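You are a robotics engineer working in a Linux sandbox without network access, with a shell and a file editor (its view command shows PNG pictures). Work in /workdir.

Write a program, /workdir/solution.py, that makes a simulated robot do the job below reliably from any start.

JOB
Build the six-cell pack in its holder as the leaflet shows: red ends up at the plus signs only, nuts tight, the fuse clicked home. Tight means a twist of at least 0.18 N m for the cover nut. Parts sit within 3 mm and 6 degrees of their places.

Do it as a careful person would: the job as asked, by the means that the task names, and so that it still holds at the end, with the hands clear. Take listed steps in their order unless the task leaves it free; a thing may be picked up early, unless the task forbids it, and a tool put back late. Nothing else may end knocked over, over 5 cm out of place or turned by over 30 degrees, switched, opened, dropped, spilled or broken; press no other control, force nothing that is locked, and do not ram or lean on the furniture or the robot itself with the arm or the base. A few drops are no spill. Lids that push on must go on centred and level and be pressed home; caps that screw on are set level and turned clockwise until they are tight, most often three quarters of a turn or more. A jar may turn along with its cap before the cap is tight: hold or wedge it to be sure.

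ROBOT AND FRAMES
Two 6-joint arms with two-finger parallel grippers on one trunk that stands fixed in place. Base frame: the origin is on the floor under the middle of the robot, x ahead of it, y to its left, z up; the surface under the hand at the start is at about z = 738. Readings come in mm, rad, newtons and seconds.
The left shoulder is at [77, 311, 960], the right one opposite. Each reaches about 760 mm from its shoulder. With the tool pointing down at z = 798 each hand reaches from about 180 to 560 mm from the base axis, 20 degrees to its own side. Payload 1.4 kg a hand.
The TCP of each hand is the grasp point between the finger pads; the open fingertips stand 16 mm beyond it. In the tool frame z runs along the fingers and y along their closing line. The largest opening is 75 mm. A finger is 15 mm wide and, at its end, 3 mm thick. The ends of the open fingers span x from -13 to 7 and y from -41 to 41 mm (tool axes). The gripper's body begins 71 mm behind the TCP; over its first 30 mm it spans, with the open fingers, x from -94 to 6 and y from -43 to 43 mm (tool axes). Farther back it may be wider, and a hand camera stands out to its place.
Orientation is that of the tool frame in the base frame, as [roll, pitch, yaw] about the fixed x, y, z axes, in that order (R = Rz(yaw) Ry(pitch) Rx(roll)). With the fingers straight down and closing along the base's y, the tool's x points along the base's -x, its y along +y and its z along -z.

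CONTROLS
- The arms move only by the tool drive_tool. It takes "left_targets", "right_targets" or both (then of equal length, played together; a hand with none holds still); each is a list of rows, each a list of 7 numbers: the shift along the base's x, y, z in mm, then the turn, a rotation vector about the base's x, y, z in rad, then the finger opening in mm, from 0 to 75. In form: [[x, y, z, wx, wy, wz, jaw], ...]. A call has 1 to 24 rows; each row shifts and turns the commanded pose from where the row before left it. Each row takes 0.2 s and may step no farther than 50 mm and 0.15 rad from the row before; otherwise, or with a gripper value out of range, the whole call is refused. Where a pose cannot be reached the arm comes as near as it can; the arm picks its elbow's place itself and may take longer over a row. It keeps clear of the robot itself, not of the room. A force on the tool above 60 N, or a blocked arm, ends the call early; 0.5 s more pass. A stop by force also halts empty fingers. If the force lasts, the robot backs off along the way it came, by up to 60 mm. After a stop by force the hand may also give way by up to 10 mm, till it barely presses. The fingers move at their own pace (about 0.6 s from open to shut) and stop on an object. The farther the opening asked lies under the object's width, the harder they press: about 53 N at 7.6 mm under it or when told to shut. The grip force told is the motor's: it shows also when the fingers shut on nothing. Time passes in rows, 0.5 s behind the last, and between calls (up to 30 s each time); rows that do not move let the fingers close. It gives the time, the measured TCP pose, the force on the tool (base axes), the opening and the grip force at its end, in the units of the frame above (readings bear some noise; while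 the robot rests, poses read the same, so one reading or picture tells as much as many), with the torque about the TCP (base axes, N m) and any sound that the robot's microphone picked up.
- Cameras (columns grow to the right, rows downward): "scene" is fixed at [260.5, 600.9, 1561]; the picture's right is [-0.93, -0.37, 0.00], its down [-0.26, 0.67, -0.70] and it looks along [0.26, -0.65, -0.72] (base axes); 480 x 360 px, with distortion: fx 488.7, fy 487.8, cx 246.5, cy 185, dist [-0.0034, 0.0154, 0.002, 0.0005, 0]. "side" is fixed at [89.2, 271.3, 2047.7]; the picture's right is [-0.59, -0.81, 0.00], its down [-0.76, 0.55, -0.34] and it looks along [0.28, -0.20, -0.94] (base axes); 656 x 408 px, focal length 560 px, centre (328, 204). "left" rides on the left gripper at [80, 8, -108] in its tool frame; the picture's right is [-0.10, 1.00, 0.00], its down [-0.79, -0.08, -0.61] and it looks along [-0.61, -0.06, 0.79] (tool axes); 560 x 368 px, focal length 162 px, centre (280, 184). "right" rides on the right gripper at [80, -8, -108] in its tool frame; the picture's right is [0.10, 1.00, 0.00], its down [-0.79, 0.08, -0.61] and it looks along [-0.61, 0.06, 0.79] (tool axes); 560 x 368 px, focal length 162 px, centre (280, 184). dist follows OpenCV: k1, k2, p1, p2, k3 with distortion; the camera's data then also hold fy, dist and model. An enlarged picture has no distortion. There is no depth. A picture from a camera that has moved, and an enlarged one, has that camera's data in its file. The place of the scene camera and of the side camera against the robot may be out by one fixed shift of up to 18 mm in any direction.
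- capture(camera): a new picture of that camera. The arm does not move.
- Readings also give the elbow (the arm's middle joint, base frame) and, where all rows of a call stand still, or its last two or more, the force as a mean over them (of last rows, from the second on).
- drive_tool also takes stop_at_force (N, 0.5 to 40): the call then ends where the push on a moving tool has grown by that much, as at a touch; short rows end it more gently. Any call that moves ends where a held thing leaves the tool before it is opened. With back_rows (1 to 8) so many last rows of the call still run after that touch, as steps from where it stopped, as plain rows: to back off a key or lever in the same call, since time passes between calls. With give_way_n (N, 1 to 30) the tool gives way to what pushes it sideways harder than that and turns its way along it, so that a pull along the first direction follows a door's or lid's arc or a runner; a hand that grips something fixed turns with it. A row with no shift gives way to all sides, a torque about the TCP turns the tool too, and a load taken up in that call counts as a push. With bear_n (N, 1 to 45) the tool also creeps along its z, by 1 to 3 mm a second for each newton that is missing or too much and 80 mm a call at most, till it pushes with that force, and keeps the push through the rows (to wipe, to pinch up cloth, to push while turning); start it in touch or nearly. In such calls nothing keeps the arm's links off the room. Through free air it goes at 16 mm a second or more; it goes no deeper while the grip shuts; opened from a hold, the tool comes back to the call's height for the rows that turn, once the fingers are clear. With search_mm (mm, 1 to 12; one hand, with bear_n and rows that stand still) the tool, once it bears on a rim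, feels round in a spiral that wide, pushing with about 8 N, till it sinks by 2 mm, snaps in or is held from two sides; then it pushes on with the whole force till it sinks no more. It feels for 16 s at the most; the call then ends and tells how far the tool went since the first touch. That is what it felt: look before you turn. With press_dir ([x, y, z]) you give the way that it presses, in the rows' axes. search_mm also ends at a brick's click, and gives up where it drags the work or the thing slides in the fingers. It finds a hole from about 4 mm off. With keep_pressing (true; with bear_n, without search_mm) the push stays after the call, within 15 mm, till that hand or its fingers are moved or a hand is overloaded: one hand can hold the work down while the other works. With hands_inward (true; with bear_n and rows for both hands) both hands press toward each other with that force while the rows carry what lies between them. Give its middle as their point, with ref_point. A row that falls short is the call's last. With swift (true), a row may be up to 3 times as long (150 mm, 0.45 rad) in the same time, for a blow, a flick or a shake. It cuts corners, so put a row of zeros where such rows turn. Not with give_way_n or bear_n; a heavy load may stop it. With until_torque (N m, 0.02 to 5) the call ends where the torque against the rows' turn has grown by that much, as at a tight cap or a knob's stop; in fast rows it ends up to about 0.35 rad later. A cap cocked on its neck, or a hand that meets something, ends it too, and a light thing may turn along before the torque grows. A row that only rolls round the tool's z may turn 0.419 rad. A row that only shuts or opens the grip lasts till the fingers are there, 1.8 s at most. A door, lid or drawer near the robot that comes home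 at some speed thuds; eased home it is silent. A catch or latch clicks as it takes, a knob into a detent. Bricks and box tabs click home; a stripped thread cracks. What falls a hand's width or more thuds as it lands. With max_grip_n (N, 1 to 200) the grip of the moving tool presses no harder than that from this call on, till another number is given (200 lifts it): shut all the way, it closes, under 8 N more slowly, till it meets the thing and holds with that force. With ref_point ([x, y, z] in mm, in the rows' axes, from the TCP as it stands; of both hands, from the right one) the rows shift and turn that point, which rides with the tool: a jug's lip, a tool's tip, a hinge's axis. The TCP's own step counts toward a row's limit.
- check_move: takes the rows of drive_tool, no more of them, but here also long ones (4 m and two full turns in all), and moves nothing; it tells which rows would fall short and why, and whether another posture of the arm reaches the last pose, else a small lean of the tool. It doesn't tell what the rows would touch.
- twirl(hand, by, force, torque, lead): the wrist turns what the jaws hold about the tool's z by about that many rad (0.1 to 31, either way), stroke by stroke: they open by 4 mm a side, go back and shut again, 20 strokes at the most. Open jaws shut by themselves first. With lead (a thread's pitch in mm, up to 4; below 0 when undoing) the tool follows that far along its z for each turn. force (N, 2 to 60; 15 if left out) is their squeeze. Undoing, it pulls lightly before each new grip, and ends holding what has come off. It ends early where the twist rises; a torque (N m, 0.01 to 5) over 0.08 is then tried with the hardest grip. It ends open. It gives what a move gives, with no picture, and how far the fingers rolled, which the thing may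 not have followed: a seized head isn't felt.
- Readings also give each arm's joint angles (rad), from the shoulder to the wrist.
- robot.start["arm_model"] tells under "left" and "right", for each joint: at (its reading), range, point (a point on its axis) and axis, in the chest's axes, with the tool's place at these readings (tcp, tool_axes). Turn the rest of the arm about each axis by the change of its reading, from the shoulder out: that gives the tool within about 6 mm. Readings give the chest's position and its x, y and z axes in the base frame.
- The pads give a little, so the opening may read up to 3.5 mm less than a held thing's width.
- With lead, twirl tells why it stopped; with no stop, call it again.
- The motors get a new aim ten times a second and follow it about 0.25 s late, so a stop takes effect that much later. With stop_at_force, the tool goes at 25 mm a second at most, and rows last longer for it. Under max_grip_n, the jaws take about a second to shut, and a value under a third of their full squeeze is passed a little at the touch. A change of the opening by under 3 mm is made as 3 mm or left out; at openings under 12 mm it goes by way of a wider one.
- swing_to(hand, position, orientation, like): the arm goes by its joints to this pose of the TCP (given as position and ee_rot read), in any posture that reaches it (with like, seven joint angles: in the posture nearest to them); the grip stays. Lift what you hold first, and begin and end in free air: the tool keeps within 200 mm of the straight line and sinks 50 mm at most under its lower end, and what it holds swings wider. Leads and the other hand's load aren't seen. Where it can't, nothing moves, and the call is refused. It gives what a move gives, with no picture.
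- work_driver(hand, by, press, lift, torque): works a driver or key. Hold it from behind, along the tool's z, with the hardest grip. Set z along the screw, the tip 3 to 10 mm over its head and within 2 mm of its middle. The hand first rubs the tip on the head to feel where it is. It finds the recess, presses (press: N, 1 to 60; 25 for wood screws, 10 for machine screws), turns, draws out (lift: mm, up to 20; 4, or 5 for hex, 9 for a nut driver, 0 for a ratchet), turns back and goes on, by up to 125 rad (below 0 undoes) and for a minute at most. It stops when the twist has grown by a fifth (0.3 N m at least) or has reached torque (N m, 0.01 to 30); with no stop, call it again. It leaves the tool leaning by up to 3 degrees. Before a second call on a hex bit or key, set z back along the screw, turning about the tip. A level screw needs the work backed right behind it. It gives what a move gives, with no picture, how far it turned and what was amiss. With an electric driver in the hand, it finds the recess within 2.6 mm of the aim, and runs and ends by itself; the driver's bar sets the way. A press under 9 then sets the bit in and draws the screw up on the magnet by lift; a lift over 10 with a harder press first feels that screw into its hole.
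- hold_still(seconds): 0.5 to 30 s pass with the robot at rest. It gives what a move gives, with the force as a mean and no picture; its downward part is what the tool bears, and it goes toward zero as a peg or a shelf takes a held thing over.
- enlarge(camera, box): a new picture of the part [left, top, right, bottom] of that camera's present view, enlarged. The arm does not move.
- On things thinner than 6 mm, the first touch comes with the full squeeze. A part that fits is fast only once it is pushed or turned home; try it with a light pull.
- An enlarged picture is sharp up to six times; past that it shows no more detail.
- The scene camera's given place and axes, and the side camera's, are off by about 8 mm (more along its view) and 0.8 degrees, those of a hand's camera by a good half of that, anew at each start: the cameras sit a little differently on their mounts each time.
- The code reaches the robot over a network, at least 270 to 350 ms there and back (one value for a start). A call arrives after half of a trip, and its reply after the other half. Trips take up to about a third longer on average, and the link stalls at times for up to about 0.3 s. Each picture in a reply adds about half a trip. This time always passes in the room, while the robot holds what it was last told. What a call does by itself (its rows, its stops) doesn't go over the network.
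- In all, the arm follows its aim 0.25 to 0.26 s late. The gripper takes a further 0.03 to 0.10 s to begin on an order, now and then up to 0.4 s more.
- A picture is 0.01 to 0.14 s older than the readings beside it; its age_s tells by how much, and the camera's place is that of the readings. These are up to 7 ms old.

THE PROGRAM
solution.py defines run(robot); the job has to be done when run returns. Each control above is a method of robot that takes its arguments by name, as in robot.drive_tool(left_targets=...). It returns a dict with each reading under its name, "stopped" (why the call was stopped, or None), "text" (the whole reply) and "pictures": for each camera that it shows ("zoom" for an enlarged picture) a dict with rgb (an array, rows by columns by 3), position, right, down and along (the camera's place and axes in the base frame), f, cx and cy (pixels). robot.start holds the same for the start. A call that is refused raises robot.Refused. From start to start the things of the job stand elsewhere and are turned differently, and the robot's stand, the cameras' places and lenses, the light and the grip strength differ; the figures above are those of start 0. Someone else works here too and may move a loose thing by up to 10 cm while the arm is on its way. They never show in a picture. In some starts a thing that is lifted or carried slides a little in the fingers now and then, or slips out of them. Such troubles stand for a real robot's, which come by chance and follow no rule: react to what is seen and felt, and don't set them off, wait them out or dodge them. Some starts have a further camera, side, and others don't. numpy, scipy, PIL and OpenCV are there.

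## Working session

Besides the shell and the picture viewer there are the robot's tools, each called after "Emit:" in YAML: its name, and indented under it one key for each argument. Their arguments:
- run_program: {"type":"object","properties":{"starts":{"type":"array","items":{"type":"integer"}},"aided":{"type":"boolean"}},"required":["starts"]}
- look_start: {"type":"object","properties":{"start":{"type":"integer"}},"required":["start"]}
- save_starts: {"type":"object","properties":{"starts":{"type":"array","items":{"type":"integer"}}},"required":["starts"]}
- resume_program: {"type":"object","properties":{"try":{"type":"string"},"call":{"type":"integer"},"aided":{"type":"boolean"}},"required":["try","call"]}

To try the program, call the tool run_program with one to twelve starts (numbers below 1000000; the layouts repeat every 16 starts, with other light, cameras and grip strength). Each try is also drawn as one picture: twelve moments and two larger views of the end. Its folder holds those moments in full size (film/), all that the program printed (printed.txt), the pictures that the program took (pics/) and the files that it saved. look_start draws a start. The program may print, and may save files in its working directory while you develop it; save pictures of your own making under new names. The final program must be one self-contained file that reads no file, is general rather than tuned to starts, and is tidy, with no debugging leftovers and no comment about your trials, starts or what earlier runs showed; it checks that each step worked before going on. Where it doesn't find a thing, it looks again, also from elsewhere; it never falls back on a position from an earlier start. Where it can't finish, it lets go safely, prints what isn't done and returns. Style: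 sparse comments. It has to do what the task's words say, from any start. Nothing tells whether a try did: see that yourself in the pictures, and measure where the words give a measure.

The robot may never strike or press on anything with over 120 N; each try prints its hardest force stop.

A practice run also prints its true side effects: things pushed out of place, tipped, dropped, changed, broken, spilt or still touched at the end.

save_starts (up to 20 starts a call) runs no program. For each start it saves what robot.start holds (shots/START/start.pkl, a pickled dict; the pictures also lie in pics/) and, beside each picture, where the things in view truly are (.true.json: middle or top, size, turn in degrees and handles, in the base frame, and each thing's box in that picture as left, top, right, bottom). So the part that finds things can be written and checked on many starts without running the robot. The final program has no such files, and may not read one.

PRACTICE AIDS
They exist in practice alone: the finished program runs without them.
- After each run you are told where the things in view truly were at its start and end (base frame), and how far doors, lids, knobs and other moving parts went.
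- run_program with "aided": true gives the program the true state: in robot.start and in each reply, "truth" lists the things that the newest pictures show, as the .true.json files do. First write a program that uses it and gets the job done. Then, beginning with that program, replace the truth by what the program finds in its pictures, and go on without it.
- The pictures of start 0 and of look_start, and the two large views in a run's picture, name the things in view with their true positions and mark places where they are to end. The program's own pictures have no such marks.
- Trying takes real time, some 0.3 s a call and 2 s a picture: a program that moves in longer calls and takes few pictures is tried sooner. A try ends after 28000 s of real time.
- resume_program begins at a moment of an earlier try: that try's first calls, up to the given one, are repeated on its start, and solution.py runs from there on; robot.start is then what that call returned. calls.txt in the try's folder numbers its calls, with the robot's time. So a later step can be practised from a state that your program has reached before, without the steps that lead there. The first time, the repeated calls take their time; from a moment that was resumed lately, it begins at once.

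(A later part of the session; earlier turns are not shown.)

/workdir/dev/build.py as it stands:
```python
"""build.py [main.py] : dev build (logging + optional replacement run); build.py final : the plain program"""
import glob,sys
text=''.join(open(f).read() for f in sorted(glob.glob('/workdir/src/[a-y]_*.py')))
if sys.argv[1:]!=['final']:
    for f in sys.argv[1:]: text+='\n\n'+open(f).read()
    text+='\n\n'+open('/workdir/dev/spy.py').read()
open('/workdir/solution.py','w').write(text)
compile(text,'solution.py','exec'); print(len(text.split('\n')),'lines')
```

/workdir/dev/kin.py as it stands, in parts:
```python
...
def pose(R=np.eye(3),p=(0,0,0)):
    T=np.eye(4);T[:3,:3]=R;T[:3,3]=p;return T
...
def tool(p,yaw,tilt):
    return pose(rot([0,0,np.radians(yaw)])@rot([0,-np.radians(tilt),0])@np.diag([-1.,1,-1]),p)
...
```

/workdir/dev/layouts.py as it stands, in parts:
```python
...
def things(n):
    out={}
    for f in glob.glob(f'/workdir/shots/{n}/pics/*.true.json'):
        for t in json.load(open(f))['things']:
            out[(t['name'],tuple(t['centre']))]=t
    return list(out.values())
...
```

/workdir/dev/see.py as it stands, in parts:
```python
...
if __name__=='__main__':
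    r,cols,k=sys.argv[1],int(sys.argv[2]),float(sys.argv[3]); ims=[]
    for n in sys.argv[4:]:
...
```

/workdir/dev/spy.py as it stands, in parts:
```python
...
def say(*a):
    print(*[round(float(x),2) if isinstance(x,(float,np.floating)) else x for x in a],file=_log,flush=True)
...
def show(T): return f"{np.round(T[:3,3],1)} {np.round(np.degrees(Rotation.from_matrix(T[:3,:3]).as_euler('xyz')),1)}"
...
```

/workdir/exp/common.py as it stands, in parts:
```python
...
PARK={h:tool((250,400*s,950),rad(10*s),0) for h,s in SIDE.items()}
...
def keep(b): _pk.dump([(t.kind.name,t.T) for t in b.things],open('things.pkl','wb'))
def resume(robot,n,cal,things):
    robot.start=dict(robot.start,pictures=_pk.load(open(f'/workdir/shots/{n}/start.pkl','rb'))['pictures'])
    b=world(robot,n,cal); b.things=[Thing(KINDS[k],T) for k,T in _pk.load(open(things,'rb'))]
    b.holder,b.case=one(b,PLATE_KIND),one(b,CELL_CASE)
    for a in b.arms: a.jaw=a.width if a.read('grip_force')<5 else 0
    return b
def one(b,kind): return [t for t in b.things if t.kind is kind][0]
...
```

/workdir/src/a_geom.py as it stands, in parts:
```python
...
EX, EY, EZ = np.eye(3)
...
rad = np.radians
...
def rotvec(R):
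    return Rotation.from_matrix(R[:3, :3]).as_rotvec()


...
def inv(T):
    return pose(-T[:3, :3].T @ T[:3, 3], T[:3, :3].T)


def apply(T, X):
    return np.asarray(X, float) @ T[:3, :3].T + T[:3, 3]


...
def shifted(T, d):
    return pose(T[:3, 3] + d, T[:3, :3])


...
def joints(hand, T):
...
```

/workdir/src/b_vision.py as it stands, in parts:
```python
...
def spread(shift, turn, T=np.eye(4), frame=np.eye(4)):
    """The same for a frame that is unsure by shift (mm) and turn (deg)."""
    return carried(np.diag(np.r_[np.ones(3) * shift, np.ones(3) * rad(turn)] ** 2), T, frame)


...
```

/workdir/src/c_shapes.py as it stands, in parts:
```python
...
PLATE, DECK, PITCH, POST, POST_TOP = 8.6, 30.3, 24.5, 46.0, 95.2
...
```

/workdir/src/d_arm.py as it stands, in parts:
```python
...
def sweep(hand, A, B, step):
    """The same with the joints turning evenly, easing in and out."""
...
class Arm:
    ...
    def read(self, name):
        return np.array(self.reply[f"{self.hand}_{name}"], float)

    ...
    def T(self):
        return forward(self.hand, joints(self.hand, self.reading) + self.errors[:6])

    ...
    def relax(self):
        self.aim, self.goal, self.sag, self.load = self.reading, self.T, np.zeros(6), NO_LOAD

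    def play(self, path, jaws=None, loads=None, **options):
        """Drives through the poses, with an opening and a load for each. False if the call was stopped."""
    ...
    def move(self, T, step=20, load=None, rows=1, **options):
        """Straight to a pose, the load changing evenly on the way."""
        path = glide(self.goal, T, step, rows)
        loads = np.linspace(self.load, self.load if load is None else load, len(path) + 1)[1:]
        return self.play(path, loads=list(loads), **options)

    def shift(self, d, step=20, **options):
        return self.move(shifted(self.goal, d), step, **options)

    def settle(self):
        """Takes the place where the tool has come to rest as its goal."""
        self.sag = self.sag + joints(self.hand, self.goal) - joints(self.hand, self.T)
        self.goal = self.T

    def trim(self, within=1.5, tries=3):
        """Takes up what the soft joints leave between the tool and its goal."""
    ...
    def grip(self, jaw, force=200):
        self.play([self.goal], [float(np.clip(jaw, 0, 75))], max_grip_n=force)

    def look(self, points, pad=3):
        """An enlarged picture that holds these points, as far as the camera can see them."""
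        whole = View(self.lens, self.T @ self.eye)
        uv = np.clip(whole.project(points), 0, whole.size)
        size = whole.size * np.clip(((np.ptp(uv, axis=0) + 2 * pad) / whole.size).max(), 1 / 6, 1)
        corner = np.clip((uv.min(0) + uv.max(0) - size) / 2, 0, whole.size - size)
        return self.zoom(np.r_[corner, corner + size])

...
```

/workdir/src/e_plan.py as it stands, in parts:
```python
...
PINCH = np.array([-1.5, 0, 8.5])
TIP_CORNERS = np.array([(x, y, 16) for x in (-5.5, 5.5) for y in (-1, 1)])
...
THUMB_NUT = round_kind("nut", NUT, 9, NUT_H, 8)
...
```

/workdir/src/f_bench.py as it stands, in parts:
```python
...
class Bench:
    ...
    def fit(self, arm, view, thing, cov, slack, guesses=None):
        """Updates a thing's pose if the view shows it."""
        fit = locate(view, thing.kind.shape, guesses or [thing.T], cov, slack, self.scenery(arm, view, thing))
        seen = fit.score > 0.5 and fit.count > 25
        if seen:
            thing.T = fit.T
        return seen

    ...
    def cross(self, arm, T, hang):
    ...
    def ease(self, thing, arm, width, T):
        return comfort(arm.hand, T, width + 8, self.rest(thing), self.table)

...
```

View /workdir/out/a.png

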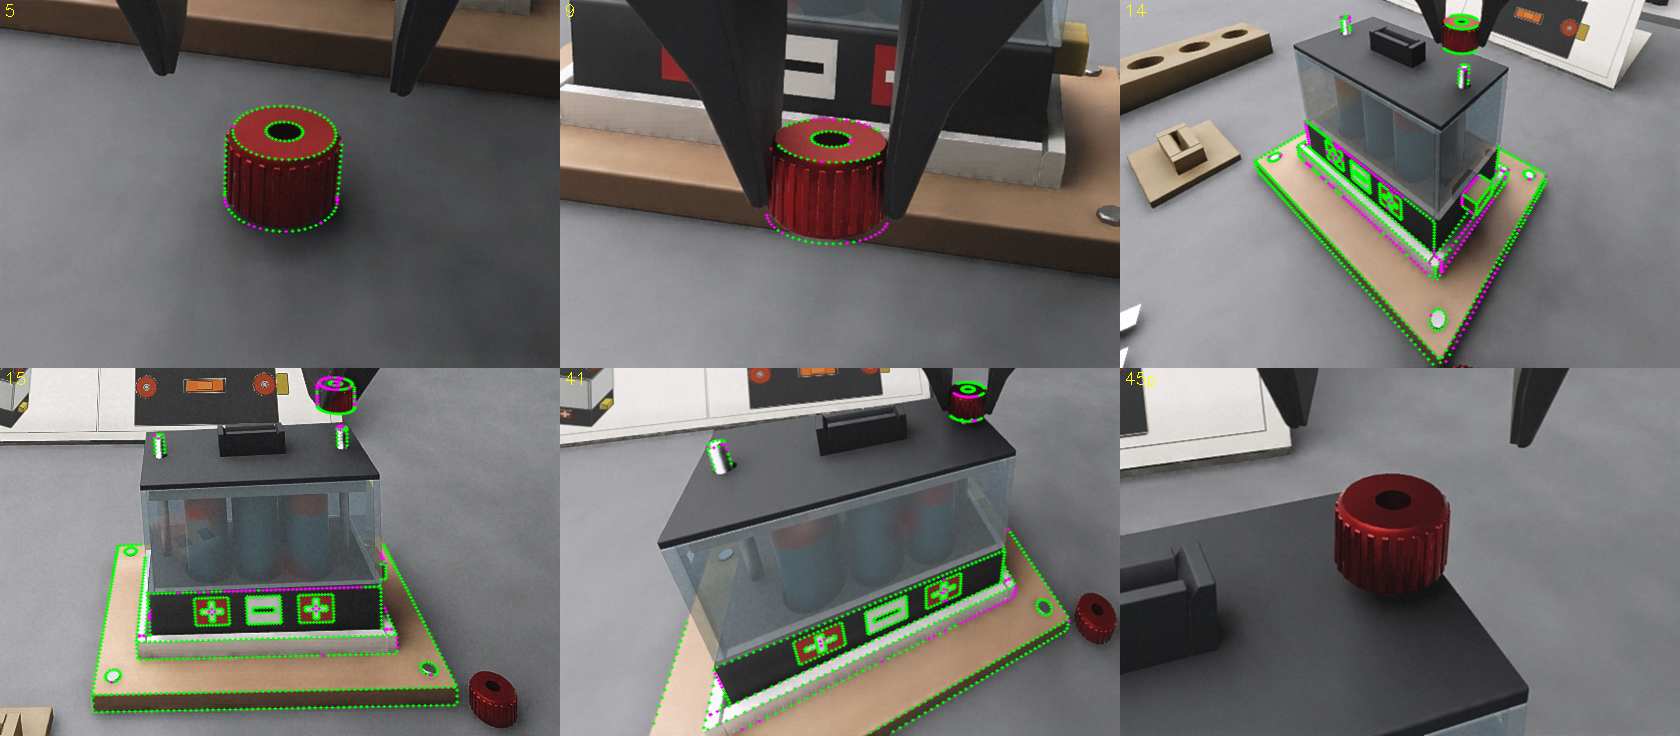

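```bash
cd /workdir; tail -1 runs/020_start0/calls.txt; cat > exp/e10.py <<'E'
def run(robot):
    b=resume(robot,0,'/workdir/runs/008_start0/cal.pkl','/workdir/runs/020_start0/things.pkl'); t=one(b,THUMB_NUT); a=b.arms[1]; b.cross(b.arms[0],PARK['left'],20)
    z=90; tilt=rad(30); X=apply(b.case.T,(POST,0,0))
    def G(yaw,up=0):
        P=tool((0,0,0),yaw,tilt); return shifted(P,X+EZ*(z+8+up)-apply(P,PINCH))
    say([(y,round(b.ease(t,a,18,G(rad(y))),1)) for y in range(-90,130,15)])
    def see():
        v=a.look(np.vstack([b.holder.corners,b.case.corners])); b.fit(a,v,b.case,spread(3,0.4),4); t.T=b.case.T@pose((POST,0,z))
        v=a.look(np.vstack([t.corners+3*EZ,t.corners-3*EZ])); b.fit(a,v,t,spread((0.3,0.3,3),0.5),3); r=inv(b.case.T)@t.T
        tr=[(x['centre'][2],x['yaw']) for x in robot.capture(camera='right').get('truth',[]) if x['name']=='cover nut' and x['centre'][2]>800]; say('NUT',show(r),tr); return r[2,3],apply(b.case.T,(POST,0,0))
    hi,lo=rad(70),rad(-30)
    a.play(sweep(a.hand,a.goal,G(hi,20),25)); z,X=see(); a.move(G(hi),5); a.trim()
    for k in range(24):
        a.grip(0,14); a.play([G(y) for y in np.linspace(hi,lo,19)[1:]]); M=a.read('torque')[2]; say('STROKE',k,M,np.degrees(rotvec(a.T@inv(a.goal))))
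        a.grip(28); a.play([G(y) for y in np.linspace(lo,hi,14)[1:]]); z0=z; z,X=see(); a.move(G(hi)); a.trim()
        if M>0.15 and z<87: break
    say('MARK'); keep(b); a.grip(0)
    for d in range(1,16): a.move(G(hi-rad(2*d))); say('TIGHT',2*d,a.read('torque')[2],np.degrees(rotvec(a.T@inv(a.goal))))
    a.grip(28); see()
E
python dev/build.py exp/common.py exp/e10.py
```

```text
458 626.5 s enlarge
1179 lines
```

Emit:
resume_program:
  try: "020_start0"
  call: 458
  aided: true

```text
start 0: the program ran to its end; ended at 1020 s after 239 calls; force stops 0; side effects: cp cover is still touched; picture: runs/021_start0/film.png
truly, at the start (base frame, mm): round cell middle [355.0, 91.0, 773.0], turned 73.0 degrees; round cell middle [462.0, 180.0, 779.0], turned 180.0 degrees; round cell middle [426.0, 180.0, 779.0], turned 180.0 degrees; round cell middle [534.0, 179.0, 779.0], turned 180.0 degrees; round cell middle [637.0, 9.0, 773.0], turned -22.0 degrees; round cell middle [570.0, 179.0, 779.0], turned 180.0 degrees; contact board middle [298.0, -80.0, 742.0], turned 0.0 degrees; pack cover middle [569.0, -236.0, 772.0], turned 86.0 degrees; cover nut middle [429.0, -84.0, 744.0], turned 43.0 degrees; cover nut middle [461.0, -161.0, 744.0], turned 156.0 degrees; plug-in fuse middle [398.0, -25.0, 743.0], turned -121.0 degrees; cell case middle [530.0, -80.0, 795.0], turned -97.0 degrees; fuse block middle [466.0, 58.0, 747.0], turned -97.0 degrees; cell block middle [480.0, 179.0, 751.0], turned 0.0 degrees
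truly, at the end (base frame, mm): round cell middle [539.0, -101.0, 786.0], turned 168.0 degrees; round cell middle [520.0, -50.0, 786.0], turned 162.0 degrees; round cell middle [545.0, -53.0, 786.0], turned 142.0 degrees; round cell middle [514.0, -98.0, 786.0], turned -22.0 degrees; round cell middle [517.0, -75.0, 786.0], turned 174.0 degrees; contact board middle [529.0, -75.0, 825.0], turned -97.0 degrees; pack cover middle [530.0, -75.0, 811.0], turned 83.0 degrees; cover nut middle [524.0, -122.0, 838.0], turned 61.0 degrees; cover nut middle [461.0, -161.0, 744.0], turned 156.0 degrees; plug-in fuse middle [398.0, -25.0, 743.0], turned -121.0 degrees; cell case middle [529.0, -80.0, 795.0], turned -97.0 degrees; fuse block middle [466.0, 58.0, 747.0], turned -97.0 degrees; cell block middle [473.0, 179.0, 751.0], turned 0.0 degrees; leaflet middle [851.0, -4.0, 871.0], turned -101.0 degrees
```

```bash
cd /workdir && f=$(ls -d runs/* | tail -1); echo $f; grep -vE "^#|^  @" $f/log.txt | sed 's/\[ */[/g; s/  */ /g; s/np.float64//g' | cut -c1-250 | tail -70; grep -E "^#" $f/log.txt | grep -iE "sound|click|crack|stop|thud|heard" | cut -c1-250 | head
```

```text
runs/021_start0
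[(-90, -1.0), (-75, -1.0), (-60, (0.7)), (-45, (0.8)), (-30, (0.9)), (-15, (0.9)), (0, (1.0)), (15, (1.0)), (30, (1.0)), (45, (1.0)), (60, (0.8)), (75, (0.9)), (90, (0.9)), (105, (0.5)), (120, -1.0)]
NUT [45.9 -0.4 90.2] [0.2 -0. -0. ] [(843.0, 8.0)]
STROKE 0 0.04 [0.62 -0.39 0.49]
NUT [46. -0. 90.] [0.1 0. 0. ] [(842.0, -94.0)]
STROKE 1 0.07 [0.36 -0.65 0.26]
NUT [46. -0. 89.9] [0.1 0.1 0. ] [(842.0, 171.0)]
STROKE 2 0.09 [0.67 -0.29 0.6 ]
NUT [46. -0. 90.] [0.1 0.2 0. ] [(842.0, 81.0)]
STROKE 3 0.09 [0.39 -0.4 0.25]
NUT [46.1 -0. 89.7] [0.1 0.2 0. ] [(842.0, -15.0)]
STROKE 4 0.06 [0.57 -0.5 0.44]
NUT [46. -0. 89.5] [0.1 0.2 0. ] [(842.0, -111.0)]
STROKE 5 0.04 [0.42 -0.15 0.94]
NUT [46. -0.1 88.9] [0.1 0.2 0. ] [(841.0, 150.0)]
STROKE 6 0.12 [0.45 -0.3 0.66]
NUT [46. -0.1 88.4] [0.1 0.1 0. ] [(841.0, 50.0)]
STROKE 7 0.12 [0.53 -0.15 0.66]
NUT [46. -0.1 88.9] [0.1 0.2 0. ] [(841.0, -51.0)]
STROKE 8 0.11 [0.38 0.07 0.91]
NUT [46. -0.1 88.5] [0.1 0.2 0. ] [(841.0, -149.0)]
STROKE 9 0.12 [0.48 0.47 1.02]
NUT [46. -0.1 88.3] [0.1 0.2 0. ] [(841.0, 117.0)]
STROKE 10 0.06 [0.62 0.72 0.56]
NUT [46. -0.1 88.2] [0.1 0.2 0. ] [(840.0, 17.0)]
STROKE 11 0.11 [0.67 -0.43 0.75]
NUT [46. -0.1 87.9] [0.1 0.2 0. ] [(840.0, -83.0)]
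STROKE 12 0.08 [0.27 -0.33 0.51]
NUT [46. -0.2 87.9] [0.2 0.2 0. ] [(840.0, 175.0)]
STROKE 13 0.08 [0.31 -0.35 0.54]
NUT [46. -0.2 87.2] [0.2 0.3 0. ] [(840.0, 83.0)]
STROKE 14 0.08 [0.09 -0.23 0.11]
NUT [46. -0.2 87. ] [0.1 0.2 0. ] [(839.0, -8.0)]
STROKE 15 0.07 [0.23 -0.17 0.05]
NUT [46. 0. 86.8] [0.1 0.1 0. ] [(839.0, -97.0)]
STROKE 16 0.1 [0.21 -0.43 0.51]
NUT [46. -0.1 86.6] [0.1 0. 0. ] [(839.0, 173.0)]
STROKE 17 0.11 [0.12 -0.18 0.68]
NUT [46. -0. 86.4] [0.1 -0. -0. ] [(839.0, 84.0)]
STROKE 18 0.12 [-0.07 -0.93 0.29]
NUT [46. 0. 86.5] [0. -0.1 -0. ] [(839.0, -6.0)]
STROKE 19 0.12 [-0.83 -0.77 0.07]
NUT [46. -0.1 86.1] [-0. -0.2 0. ] [(838.0, -97.0)]
STROKE 20 0.13 [-0.42 -0.93 -0.01]
NUT [46. 0. 86.1] [-0. -0.2 0. ] [(838.0, 178.0)]
STROKE 21 0.17 [-1.23 -1.07 -0.28]
NUT [46. 0.1 85.7] [-0. -0.2 0. ] [(838.0, 88.0)]
MARK
TIGHT 2 0.07 [0.6 -0.17 0.52]
TIGHT 4 -0.04 [0.73 -0.39 0.5 ]
TIGHT 6 0.08 [0.49 -0.25 0.37]
TIGHT 8 0.07 [0.88 -0.56 0.54]
TIGHT 10 0.05 [0.73 -0.28 0.72]
TIGHT 12 0.07 [0.7 -0.16 0.73]
TIGHT 14 0.1 [0.7 -0.41 0.62]
TIGHT 16 0.1 [0.51 -0.31 0.34]
TIGHT 18 0.02 [0.69 -0.4 0.37]
TIGHT 20 0.04 [0.63 -0.32 0.29]
TIGHT 22 0.1 [0.85 -0.54 0.12]
TIGHT 24 0.08 [0.73 -0.46 0.23]
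TIGHT 26 0.11 [0.6 -0.38 0.24]
TIGHT 28 0.1 [0.76 -0.58 -0.05]
TIGHT 30 0.06 [0.6 -0.45 0.35]
NUT [46. 0. 85.1] [-0. -0.2 0. ] [(838.0, 61.0)]
calls 239 real 783.51 cpu 8.31
```

```bash
cd /workdir; tail -1 runs/021_start0/calls.txt; cat > exp/e11.py <<'E'
def run(robot):
    b=resume(robot,0,'/workdir/runs/008_start0/cal.pkl','/workdir/runs/021_start0/things.pkl'); t=one(b,THUMB_NUT); a=b.arms[1]
    z=85; tilt=rad(30); X=apply(b.case.T,(POST,0,0))
    def G(yaw,up=0):
        P=tool((0,0,0),rad(yaw),tilt); return shifted(P,X+EZ*(z+12.5+up)-apply(P,PINCH))
    a.shift(EZ*10); a.play([G(y,10) for y in np.linspace(40,90,8)])
    v=a.look(np.vstack([b.holder.corners,b.case.corners])); b.fit(a,v,b.case,spread(3,0.4),4); X=apply(b.case.T,(POST,0,0))
    y=90; a.move(G(y),4); a.trim(); a.look(t.corners,10); a.grip(0); M=0; n=0
    while y>-60 and n<40:
        y-=5 if M<0.16 else 1.5; n+=M>0.16; a.move(G(y)); M=a.read('torque')[2]; say('TIGHT',90-y,M,np.degrees(rotvec(a.T@inv(a.goal)))[2])
    a.grip(28); a.shift(EZ*20); a.look(t.corners,10)
E
python dev/build.py exp/common.py exp/e11.py
```

```text
697 1019.9 s capture
1171 lines
```

Emit:
resume_program:
  try: "021_start0"
  call: 697
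  aided: true

```text
start 0: the program ran to its end; ended at 1074 s after 42 calls; force stops 0; side effects: none; picture: runs/022_start0/film.png
truly, at the start (base frame, mm): round cell middle [355.0, 91.0, 773.0], turned 73.0 degrees; round cell middle [462.0, 180.0, 779.0], turned 180.0 degrees; round cell middle [426.0, 180.0, 779.0], turned 180.0 degrees; round cell middle [534.0, 179.0, 779.0], turned 180.0 degrees; round cell middle [637.0, 9.0, 773.0], turned -22.0 degrees; round cell middle [570.0, 179.0, 779.0], turned 180.0 degrees; contact board middle [298.0, -80.0, 742.0], turned 0.0 degrees; pack cover middle [569.0, -236.0, 772.0], turned 86.0 degrees; cover nut middle [429.0, -84.0, 744.0], turned 43.0 degrees; cover nut middle [461.0, -161.0, 744.0], turned 156.0 degrees; plug-in fuse middle [398.0, -25.0, 743.0], turned -121.0 degrees; cell case middle [530.0, -80.0, 795.0], turned -97.0 degrees; fuse block middle [466.0, 58.0, 747.0], turned -97.0 degrees; cell block middle [480.0, 179.0, 751.0], turned 0.0 degrees
truly, at the end (base frame, mm): round cell middle [520.0, -50.0, 786.0], turned 163.0 degrees; round cell middle [545.0, -53.0, 786.0], turned 144.0 degrees; round cell middle [515.0, -98.0, 786.0], turned -22.0 degrees; round cell middle [518.0, -74.0, 786.0], turned 174.0 degrees; contact board middle [530.0, -75.0, 825.0], turned -96.0 degrees; pack cover middle [530.0, -75.0, 811.0], turned 84.0 degrees; cover nut middle [525.0, -121.0, 838.0], turned 36.0 degrees; cover nut middle [461.0, -161.0, 744.0], turned 156.0 degrees; plug-in fuse middle [398.0, -25.0, 743.0], turned -121.0 degrees; cell case middle [530.0, -80.0, 795.0], turned -96.0 degrees; fuse block middle [466.0, 58.0, 747.0], turned -97.0 degrees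; cell block middle [473.0, 179.0, 751.0], turned 0.0 degrees; leaflet middle [851.0, -4.0, 871.0], turned -101.0 degrees
```

```bash
cd /workdir && f=$(ls -d runs/* | tail -1); echo $f; grep -vE "^#|^  @" $f/log.txt | sed 's/TIGHT//' | tr '\n' '|'; grep -E "^#" $f/log.txt | grep -iE "sound|click|crack|stop|thud|heard" | cut -c1-250 | head
```

```text
runs/022_start0
 5 0.03 0.04| 10 -0.01 0.83| 15 0.0 1.7| 20 0.08 2.19| 25 -0.02 2.49| 30 0.06 2.91| 35 0.03 3.53| 40 0.02 3.6| 45 0.04 4.02| 50 0.03 4.18| 55 0.06 4.4| 60 0.04 4.54| 65 0.04 4.59| 70 0.01 4.46| 75 0.05 4.49| 80 0.07 4.46| 85 0.05 4.27| 90 0.04 4.1| 95 0.04 4.06| 100 0.09 3.55| 105 0.1 3.26| 110 0.04 2.74| 115 0.09 2.24| 120 -0.01 0.66| 125 0.05 -0.88| 130 0.05 -1.88| 135 0.02 -2.69| 140 0.08 -3.54| 145 0.05 -4.5| 150 -0.02 -5.38|calls 42 real 84.6 cpu 1.38|
```

```bash
cd /workdir && grep -E "^#|^  @" runs/022_start0/log.txt | sed 's/\[ */[/g; s/  */ /g' | cut -c1-170 | awk 'NR<16 || NR%5==0'; cd dev; ls ../runs/022_start0/v | grep png; python see.py 022 2 1 7p 42p
```

```text
#1 r run<run n1 [514.7 -129.1 852.7] y39 t30 miss[-4.1 -1.5 -9.3] F[4 3 7] M[0.26 -0.06 -0.01] w27.6/0 
#2 r run<run n8 [516.2 -127.6 854.3] y90 t30 miss[-16.3 -7.4 -11. ] F[5 4 10] M[0.19 0.05 -0.1 ] w28.1/2 
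 @3 fit<run CASE s0.50 n67 [519.6 -75.6 741.6] [-0.4 -0.2 -96.7] moved[-1.9 0.7 1.5] 0.1s
#4 r run<run n3 [514.3 -126.9 845.8] y90 t30 miss[-14.7 -7.9 -3.3] F[2 1 14] M[0.09 0.22 0.02] w28.1/2 
#5 r trim<run n4 [514.3 -126.9 845.8] y90 t30 miss[-3.7 -10.4 -5.9] F[-3 1 7] M[0.01 -0.22 -0.02] w28.1/2 
#6 r trim<run n1 [514.3 -126.9 845.8] y90 t30 miss[-4.7 -8.1 -4.7] F[0 0 5] M[0.14 -0.18 0.01] w28.1/2 
#7 r trim<run n1 [514.3 -126.9 845.8] y90 t30 miss[-4.6 -7.4 -4.4] F[1 -2 6] M[0.11 -0.18 -0.04] w28.1/2 
#9 r grip<run n1 [514.3 -126.9 845.8] y90 t30 miss[-50.6 -16.4 -27.6] F[2 0 1] M[-0.02 -0.08 -0.03] w0.0/40 {'max_grip_n': 200}
#10 r run<run n2 [513.8 -126.8 845.8] y85 t30 miss[-52.6 -16.4 -30.7] F[-3 -1 0] M[0. -0.06 0.03] w0.0/40 
#11 r run<run n2 [513.3 -126.8 845.8] y80 t30 miss[-49.2 -14.9 -30. ] F[3 1 -1] M[-0.05 -0.01 -0.01] w0.0/40 
#12 r run<run n2 [512.9 -126.7 845.8] y75 t30 miss[-48.6 -13.9 -30.9] F[-3 -1 1] M[0.01 0.02 0. ] w0.0/40 
#13 r run<run n2 [512.4 -126.5 845.8] y70 t30 miss[-44.9 -12.6 -31.5] F[8 2 0] M[-0.1 -0.02 0.08] w0.0/39 
#14 r run<run n2 [511.9 -126.3 845.8] y65 t30 miss[-44.2 -11.5 -32.6] F[2 -1 0] M[0.03 0.03 -0.02] w0.0/40 
#15 r run<run n2 [511.5 -126.1 845.8] y60 t30 miss[-43.2 -10.7 -32.3] F[3 0 1] M[-0.01 -0.08 0.06] w0.0/39 
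#16 r run<run n2 [511.1 -125.9 845.8] y55 t30 miss[-44.2 -10. -31.6] F[5 2 0] M[0.01 0.03 0.03] w0.0/40 
#21 r run<run n2 [509.5 -124.1 845.8] y30 t30 miss[-47.6 -3.3 -29.4] F[1 0 3] M[0.06 -0.06 0.04] w0.0/39 
#26 r run<run n2 [508.8 -121.8 845.8] y5 t30 miss[-47.3 3.4 -28.3] F[2 2 6] M[-0.03 -0.12 0.05] w0.0/39 
#31 r run<run n2 [509.1 -119.4 845.8] y-20 t30 miss[-48.7 8.7 -31.4] F[1 2 4] M[0.01 -0.2 0.04] w0.0/40 
#36 r run<run n2 [510.4 -117.4 845.8] y-45 t30 miss[-61.4 -11.9 -51.3] F[-1 0 0] M[-0.04 -0.07 0.02] w0.0/39 
#41 r run<run n2 [511.5 -116.5 865.8] y-60 t30 miss[-76.7 -18.2 -53.7] F[0 0 0] M[0.02 0.02 -0.01] w28.0/0 
0003.png
0008.png
0042.pngTraceback (most recent call last):
  File "/workdir/dev/see.py", line 19, in <module>
    plain=n.endswith('p'); v=get(r,int(n.rstrip('p'))); im=cv2.resize(v.rgb[:,:,::-1],None,fx=k,fy=k,interpolation=cv2.INTER_CUBIC)
                             ~~~^^^^^^^^^^^^^^^^^^^^^^
  File "/workdir/dev/see.py", line 5, in get
    d=load(f'{run_dir(r)}/v/{n:04d}.pkl'); d['rgb']=cv2.imread(f'{run_dir(r)}/v/{n:04d}.png')[:,:,::-1].copy()
  File "/workdir/dev/lib.py", line 6, in load
    def load(f): return pickle.load(open(f,'rb'))
                                    ~~~~^^^^^^^^
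FileNotFoundError: [Errno 2] No such file or directory: '/workdir/runs/022_start0/v/0007.pkl'
```

View /workdir/out/a.png

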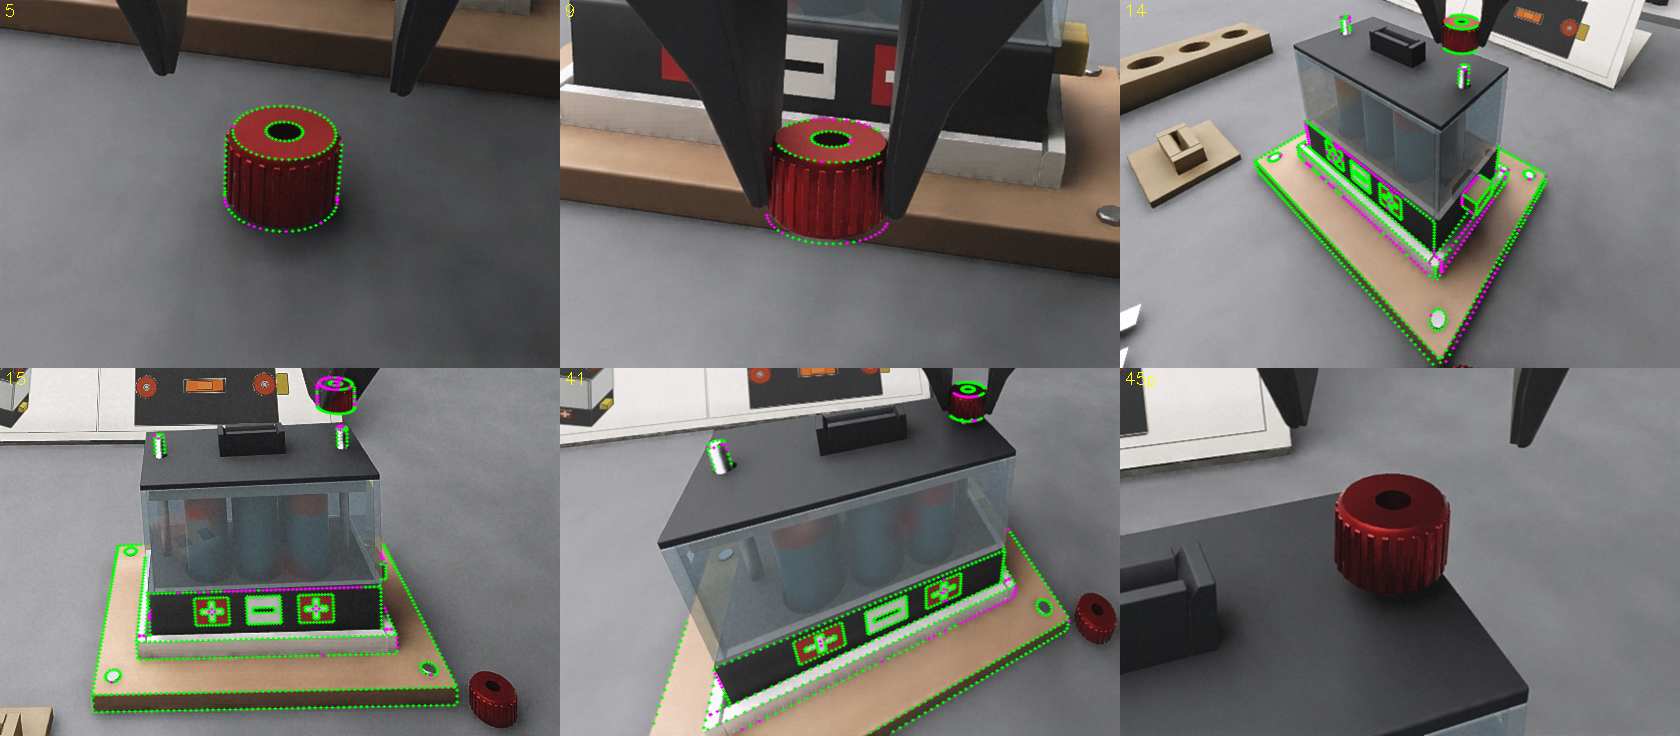

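```bash
cd /workdir && python - <<'E'
p='src/d_arm.py'; s=open(p).read()
s=s.replace("self.sag = self.sag + joints(self.hand, self.goal) - joints(self.hand, self.T)","self.sag = np.clip(self.sag + joints(self.hand, self.goal) - joints(self.hand, self.T), -0.02, 0.02)")
open(p,'w').write(s)
p='exp/e11.py'; s=open(p).read()
s=s.replace("a.shift(EZ*10); a.play([G(y,10) for y in np.linspace(40,90,8)])","a.shift((30,10,70),10); a.relax(); a.move(G(40,20)); a.play([G(y,20) for y in np.linspace(40,70,8)])").replace("y=90;","y=70;").replace("90-y","70-y")
open(p,'w').write(s)
E
sed -i "s|    r,cols,k=sys.argv|    os.path.exists('/workdir/out/a.png') and os.remove('/workdir/out/a.png')\n    r,cols,k=sys.argv|" dev/see.py
python dev/build.py exp/common.py exp/e11.py
```

```text
1171 lines
```

Emit:
resume_program:
  try: "021_start0"
  call: 697
  aided: true

```text
start 0: the program ran to its end; ended at 1093 s after 60 calls; force stops 0; side effects: none; picture: runs/023_start0/film.png
truly, at the start (base frame, mm): round cell middle [355.0, 91.0, 773.0], turned 73.0 degrees; round cell middle [462.0, 180.0, 779.0], turned 180.0 degrees; round cell middle [426.0, 180.0, 779.0], turned 180.0 degrees; round cell middle [534.0, 179.0, 779.0], turned 180.0 degrees; round cell middle [637.0, 9.0, 773.0], turned -22.0 degrees; round cell middle [570.0, 179.0, 779.0], turned 180.0 degrees; contact board middle [298.0, -80.0, 742.0], turned 0.0 degrees; pack cover middle [569.0, -236.0, 772.0], turned 86.0 degrees; cover nut middle [429.0, -84.0, 744.0], turned 43.0 degrees; cover nut middle [461.0, -161.0, 744.0], turned 156.0 degrees; plug-in fuse middle [398.0, -25.0, 743.0], turned -121.0 degrees; cell case middle [530.0, -80.0, 795.0], turned -97.0 degrees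; fuse block middle [466.0, 58.0, 747.0], turned -97.0 degrees; cell block middle [480.0, 179.0, 751.0], turned 0.0 degrees
truly, at the end (base frame, mm): round cell middle [521.0, -49.0, 786.0], turned 161.0 degrees; round cell middle [546.0, -53.0, 786.0], turned 142.0 degrees; round cell middle [515.0, -98.0, 786.0], turned -23.0 degrees; round cell middle [518.0, -74.0, 786.0], turned 173.0 degrees; contact board middle [531.0, -75.0, 825.0], turned -97.0 degrees; pack cover middle [531.0, -75.0, 811.0], turned 83.0 degrees; cover nut middle [524.0, -121.0, 838.0], turned -39.0 degrees; cover nut middle [461.0, -161.0, 744.0], turned 156.0 degrees; plug-in fuse middle [398.0, -25.0, 743.0], turned -121.0 degrees; cell case middle [530.0, -80.0, 795.0], turned -97.0 degrees; fuse block middle [466.0, 58.0, 747.0], turned -97.0 degrees; cell block middle [473.0, 179.0, 751.0], turned 0.0 degrees; leaflet middle [851.0, -4.0, 871.0], turned -101.0 degrees
```

```bash
cd /workdir && f=$(ls -d runs/* | tail -1); echo $f; grep -vE "^#|^  @" $f/log.txt | sed 's/TIGHT//' | tr '\n' '|'; grep -E "^#" $f/log.txt | grep -iE "sound|click|crack|stop|thud|heard" | cut -c1-250 | head;  grep -E "^#|^  @" $f/log.txt | sed 's/\[ */[/g; s/  */ /g' | cut -c1-170 | awk 'NR<10 || NR%6==0'
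```

```text
runs/023_start0
 5 0.07 0.68| 10 0.08 0.64| 15 0.1 1.02| 20 0.12 0.89| 25 0.0 0.92| 30 0.2 0.98| 31.5 0.14 1.05| 36.5 0.09 0.9| 41.5 0.09 1.15| 46.5 0.15 1.23| 51.5 0.16 1.16| 53.0 0.1 1.54| 58.0 0.18 1.38| 59.5 0.12 1.51| 64.5 0.13 1.75| 69.5 0.18 1.61| 71.0 0.11 1.87| 76.0 0.32 1.71| 77.5 0.18 1.8| 79.0 0.18 1.63| 80.5 0.33 1.95| 82.0 0.17 1.84| 83.5 0.21 1.99| 85.0 0.21 2.05| 86.5 0.2 2.17| 88.0 0.22 2.17| 89.5 0.27 2.17| 91.0 0.31 2.11| 92.5 0.19 2.46| 94.0 0.24 2.32| 95.5 0.29 2.38| 97.0 0.26 2.0| 98.5 0.44 2.41| 100.0 0.27 2.26| 101.5 0.27 2.29| 103.0 0.25 2.26| 104.5 0.29 2.29| 106.0 0.21 2.12| 107.5 0.23 2.02| 109.0 0.3 1.94| 110.5 0.2 1.73| 112.0 0.17 1.79| 113.5 0.17 1.3| 115.0 0.19 1.39| 116.5 0.13 1.09| 121.5 0.1 0.68| 126.5 -0.02 0.31| 131.5 0.15 0.94|calls 60 real 149.61 cpu 1.09|#1 r run<run n8 [544.7 -118.9 912.5] y39 t30 miss[-66.4 -31.6 -49.6] F[-4 0 -1] M[0.1 0.02 0. ] w27.7/0 
#2 r run<run n5 [512. -125.6 864.3] y40 t30 miss[1.1 -3.8 -4. ] F[-3 -2 -1] M[0.02 -0.02 0.01] w27.7/0 
#3 r run<run n8 [514.3 -127.2 864.3] y70 t30 miss[0.8 -2. -0.9] F[-2 0 -1] M[-0.05 -0.05 0.03] w27.7/0 
 @4 fit<run CASE s0.54 n71 [525.1 -74.8 741.4] [-0.5 -0.2 -96.5] moved[3.6 1.5 1.3] 0.1s
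#5 r run<run n5 [518. -125.8 845.6] y70 t30 miss[1.9 -1.9 1.3] F[0 0 2] M[-0.03 0.03 0. ] w27.7/0 
#6 r trim<run n1 [518. -125.8 845.6] y70 t30 miss[1.2 -1.3 0.5] F[1 0 2] M[-0.04 -0.03 -0.01] w27.7/0 
#7 r trim<run n1 [518. -125.8 845.6] y70 t30 miss[0.7 -0.1 0.6] F[2 0 2] M[-0.04 0.04 0.01] w27.7/0 
#9 r grip<run n1 [518. -125.8 845.6] y70 t30 miss[-0.1 -0.1 0.2] F[2 0 1] M[-0.03 -0.08 0.03] w16.7/53 {'max_grip_n': 200}
#10 r run<run n2 [517.5 -125.6 845.6] y65 t30 miss[-0.5 0.7 0.1] F[0 0 2] M[-0.04 -0.05 0.07] w16.7/53 
#13 r run<run n2 [516.3 -124.8 845.6] y50 t30 miss[-0.3 1.4 0.7] F[6 1 2] M[-0.01 -0.06 0.12] w16.5/53 
#19 r run<run n2 [514.8 -122.8 845.6] y24 t30 miss[-0.3 1.4 0.3] F[-2 -1 1] M[-0.05 -0.1 0.15] w16.5/53 
#25 r run<run n2 [514.3 -120.6 845.6] y1 t30 miss[-1. 0.6 0.4] F[-2 -1 1] M[-0.18 -0.01 0.18] w16.5/53 
#31 r run<run n1 [514.4 -119.4 845.6] y-12 t30 miss[-0.9 1.1 0.8] F[-3 -1 1] M[-0.06 -0.08 0.17] w16.5/53 
#37 r run<run n1 [514.7 -118.6 845.6] y-21 t30 miss[-0.9 1.6 0.8] F[-6 -4 0] M[0. -0.15 0.31] w16.5/53 
#43 r run<run n1 [515.1 -117.8 845.6] y-30 t30 miss[-0.6 1.4 0.9] F[-2 -1 2] M[-0.16 0.07 0.27] w16.7/53 
#49 r run<run n1 [515.6 -117.1 845.6] y-39 t30 miss[-0. 1.4 0.8] F[-6 -4 0] M[-0.09 0.01 0.3 ] w16.8/53 
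#55 r run<run n2 [516.4 -116.2 845.6] y-52 t30 miss[1.4 1.2 1.3] F[-6 -4 0] M[0.04 -0.01 0.1 ] w16.4/53 
```

```bash
cd /workdir && cat > exp/e12.py <<'E'
def run(robot):
    b=resume(robot,0,'/workdir/runs/008_start0/cal.pkl','/workdir/runs/021_start0/things.pkl'); t=one(b,THUMB_NUT); a=b.arms[1]
    X=apply(b.case.T,(POST,0,0))
    def G(yaw,up=0):
        P=tool((0,0,0),rad(yaw),rad(tilt)); P=shifted(P,X-apply(P,pinch)); return shifted(P,EZ*(X[2]+85+gap+up-apply(P,TIP_CORNERS)[:,2].min()))
    def nut():
        return [x['yaw'] for x in robot.capture(camera='right').get('truth',[]) if x['name']=='cover nut' and x['centre'][2]>800]
    a.shift((30,10,70),10); a.relax()
    for k,(tilt,pinch,gap,step) in enumerate([(30,PINCH,2.5,5),(30,PINCH,2.5,1),(20,(-2,0,8),1.5,5),(45,(-1,0,6),1.5,5),(65,(0,0,3),1.0,5),(75,(0,0,-4),1.0,5)]):
        a.move(G(40,15)); v=a.look(np.vstack([b.holder.corners,b.case.corners])); b.fit(a,v,b.case,spread(3,0.4),4); X=apply(b.case.T,(POST,0,0))
        if k:
            a.move(G(40),4); a.trim(); a.grip(0); a.play([G(y) for y in np.linspace(40,70,6)]); a.grip(28); a.play([G(y) for y in np.linspace(70,50,4)])
        else: a.move(G(50),4)
        a.trim(); n0=nut(); a.grip(0); v=a.look(t.corners,10); out=[]
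        for y in range(50,-40,-15):
            a.play([G(x) for x in np.arange(y-step,y-15.1,-step)]); out.append((a.read('torque')[2],np.degrees(rotvec(a.T@inv(a.goal)))[2],a.width))
        say('CONFIG',tilt,pinch,gap,step,'pic',v.n,n0,nut(),'\n',np.array(out).T); a.grip(28); a.shift(EZ*15)
E
python dev/build.py exp/common.py exp/e12.py
```

```text
1177 lines
```

Emit:
resume_program:
  try: "021_start0"
  call: 697
  aided: true

```text
start 0: the program ran to its end; ended at 1213 s after 125 calls; force stops 0; side effects: none; picture: runs/024_start0/film.png
truly, at the start (base frame, mm): round cell middle [355.0, 91.0, 773.0], turned 73.0 degrees; round cell middle [462.0, 180.0, 779.0], turned 180.0 degrees; round cell middle [426.0, 180.0, 779.0], turned 180.0 degrees; round cell middle [534.0, 179.0, 779.0], turned 180.0 degrees; round cell middle [637.0, 9.0, 773.0], turned -22.0 degrees; round cell middle [570.0, 179.0, 779.0], turned 180.0 degrees; contact board middle [298.0, -80.0, 742.0], turned 0.0 degrees; pack cover middle [569.0, -236.0, 772.0], turned 86.0 degrees; cover nut middle [429.0, -84.0, 744.0], turned 43.0 degrees; cover nut middle [461.0, -161.0, 744.0], turned 156.0 degrees; plug-in fuse middle [398.0, -25.0, 743.0], turned -121.0 degrees; cell case middle [530.0, -80.0, 795.0], turned -97.0 degrees; fuse block middle [466.0, 58.0, 747.0], turned -97.0 degrees; cell block middle [480.0, 179.0, 751.0], turned 0.0 degrees
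truly, at the end (base frame, mm): round cell middle [543.0, -77.0, 786.0], turned 37.0 degrees; round cell middle [540.0, -100.0, 786.0], turned 168.0 degrees; round cell middle [521.0, -49.0, 786.0], turned 162.0 degrees; round cell middle [546.0, -52.0, 786.0], turned 142.0 degrees; round cell middle [515.0, -97.0, 786.0], turned -22.0 degrees; round cell middle [519.0, -74.0, 786.0], turned 174.0 degrees; contact board middle [531.0, -75.0, 825.0], turned -97.0 degrees; pack cover middle [531.0, -74.0, 811.0], turned 83.0 degrees; cover nut middle [525.0, -121.0, 838.0], turned -158.0 degrees; cover nut middle [461.0, -161.0, 744.0], turned 156.0 degrees; plug-in fuse middle [398.0, -25.0, 743.0], turned -121.0 degrees; cell case middle [530.0, -80.0, 795.0], turned -97.0 degrees; fuse block middle [466.0, 58.0, 747.0], turned -97.0 degrees; cell block middle [473.0, 179.0, 751.0], turned 0.0 degrees; leaflet middle [851.0, -4.0, 871.0], turned -101.0 degrees
```

```bash
cd /workdir && f=$(ls -d runs/* | tail -1); echo $f; grep -vE "^#|^  @" $f/log.txt; grep -E "^#" $f/log.txt | sed 's/.* w[0-9.]*\/[0-9]* //; s/{.*}//' | sort | uniq -c | cut -c1-200
```

```text
runs/024_start0
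CONFIG 30 [-1.5  0.   8.5] 2.5 5 pic 8 [61.0] [-16.0] 
 [[ 0.02  0.08  0.13  0.11  0.16  0.18]
 [ 0.86  0.78  1.04  1.22  1.36  1.2 ]
 [16.1  15.7  15.7  15.5  15.5  15.5 ]]
CONFIG 30 [-1.5  0.   8.5] 2.5 1 pic 29 [2.0] [-56.0] 
 [[ 0.15  0.21  0.08  0.23  0.34  0.61]
 [ 1.04  1.56  0.06  1.19  2.13  2.21]
 [16.7  16.8  16.2  15.5  15.7  16.  ]]
CONFIG 20 (-2, 0, 8) 1.5 5 pic 52 [-43.0] [-65.0] 
 [[ 0.14  0.2   0.35  0.41  0.18  0.15]
 [ 1.    1.56  2.13  3.13  1.62  0.48]
 [16.7  15.8  15.8  16.4  16.7  15.8 ]]
CONFIG 45 (-1, 0, 6) 1.5 5 pic 74 [-50.0] [-62.0] 
 [[ 0.26  0.07  0.41  0.48  0.19  0.13]
 [ 1.11  0.21  1.98  1.4   0.67  0.26]
 [16.7  15.8  15.8  16.7  16.7  15.5 ]]
CONFIG 65 (0, 0, 3) 1.0 5 pic 94 [-48.0] [-113.0] 
 [[ 0.24  0.29  0.26  0.28  0.19 -0.01]
 [ 1.21  1.02  1.08  0.83  0.57 -0.1 ]
 [16.5  16.7  16.7  16.7  16.7  16.  ]]
CONFIG 75 (0, 0, -4) 1.0 5 pic 116 [-92.0] [-159.0] 
 [[ 0.3   0.17  0.32  0.21  0.16  0.01]
 [ 0.65  0.79  0.28  0.49  0.3  -0.33]
 [16.2  16.2  16.2  16.2  16.2  15.3 ]]
calls 125 real 353.36 cpu 2.81
    101 
```

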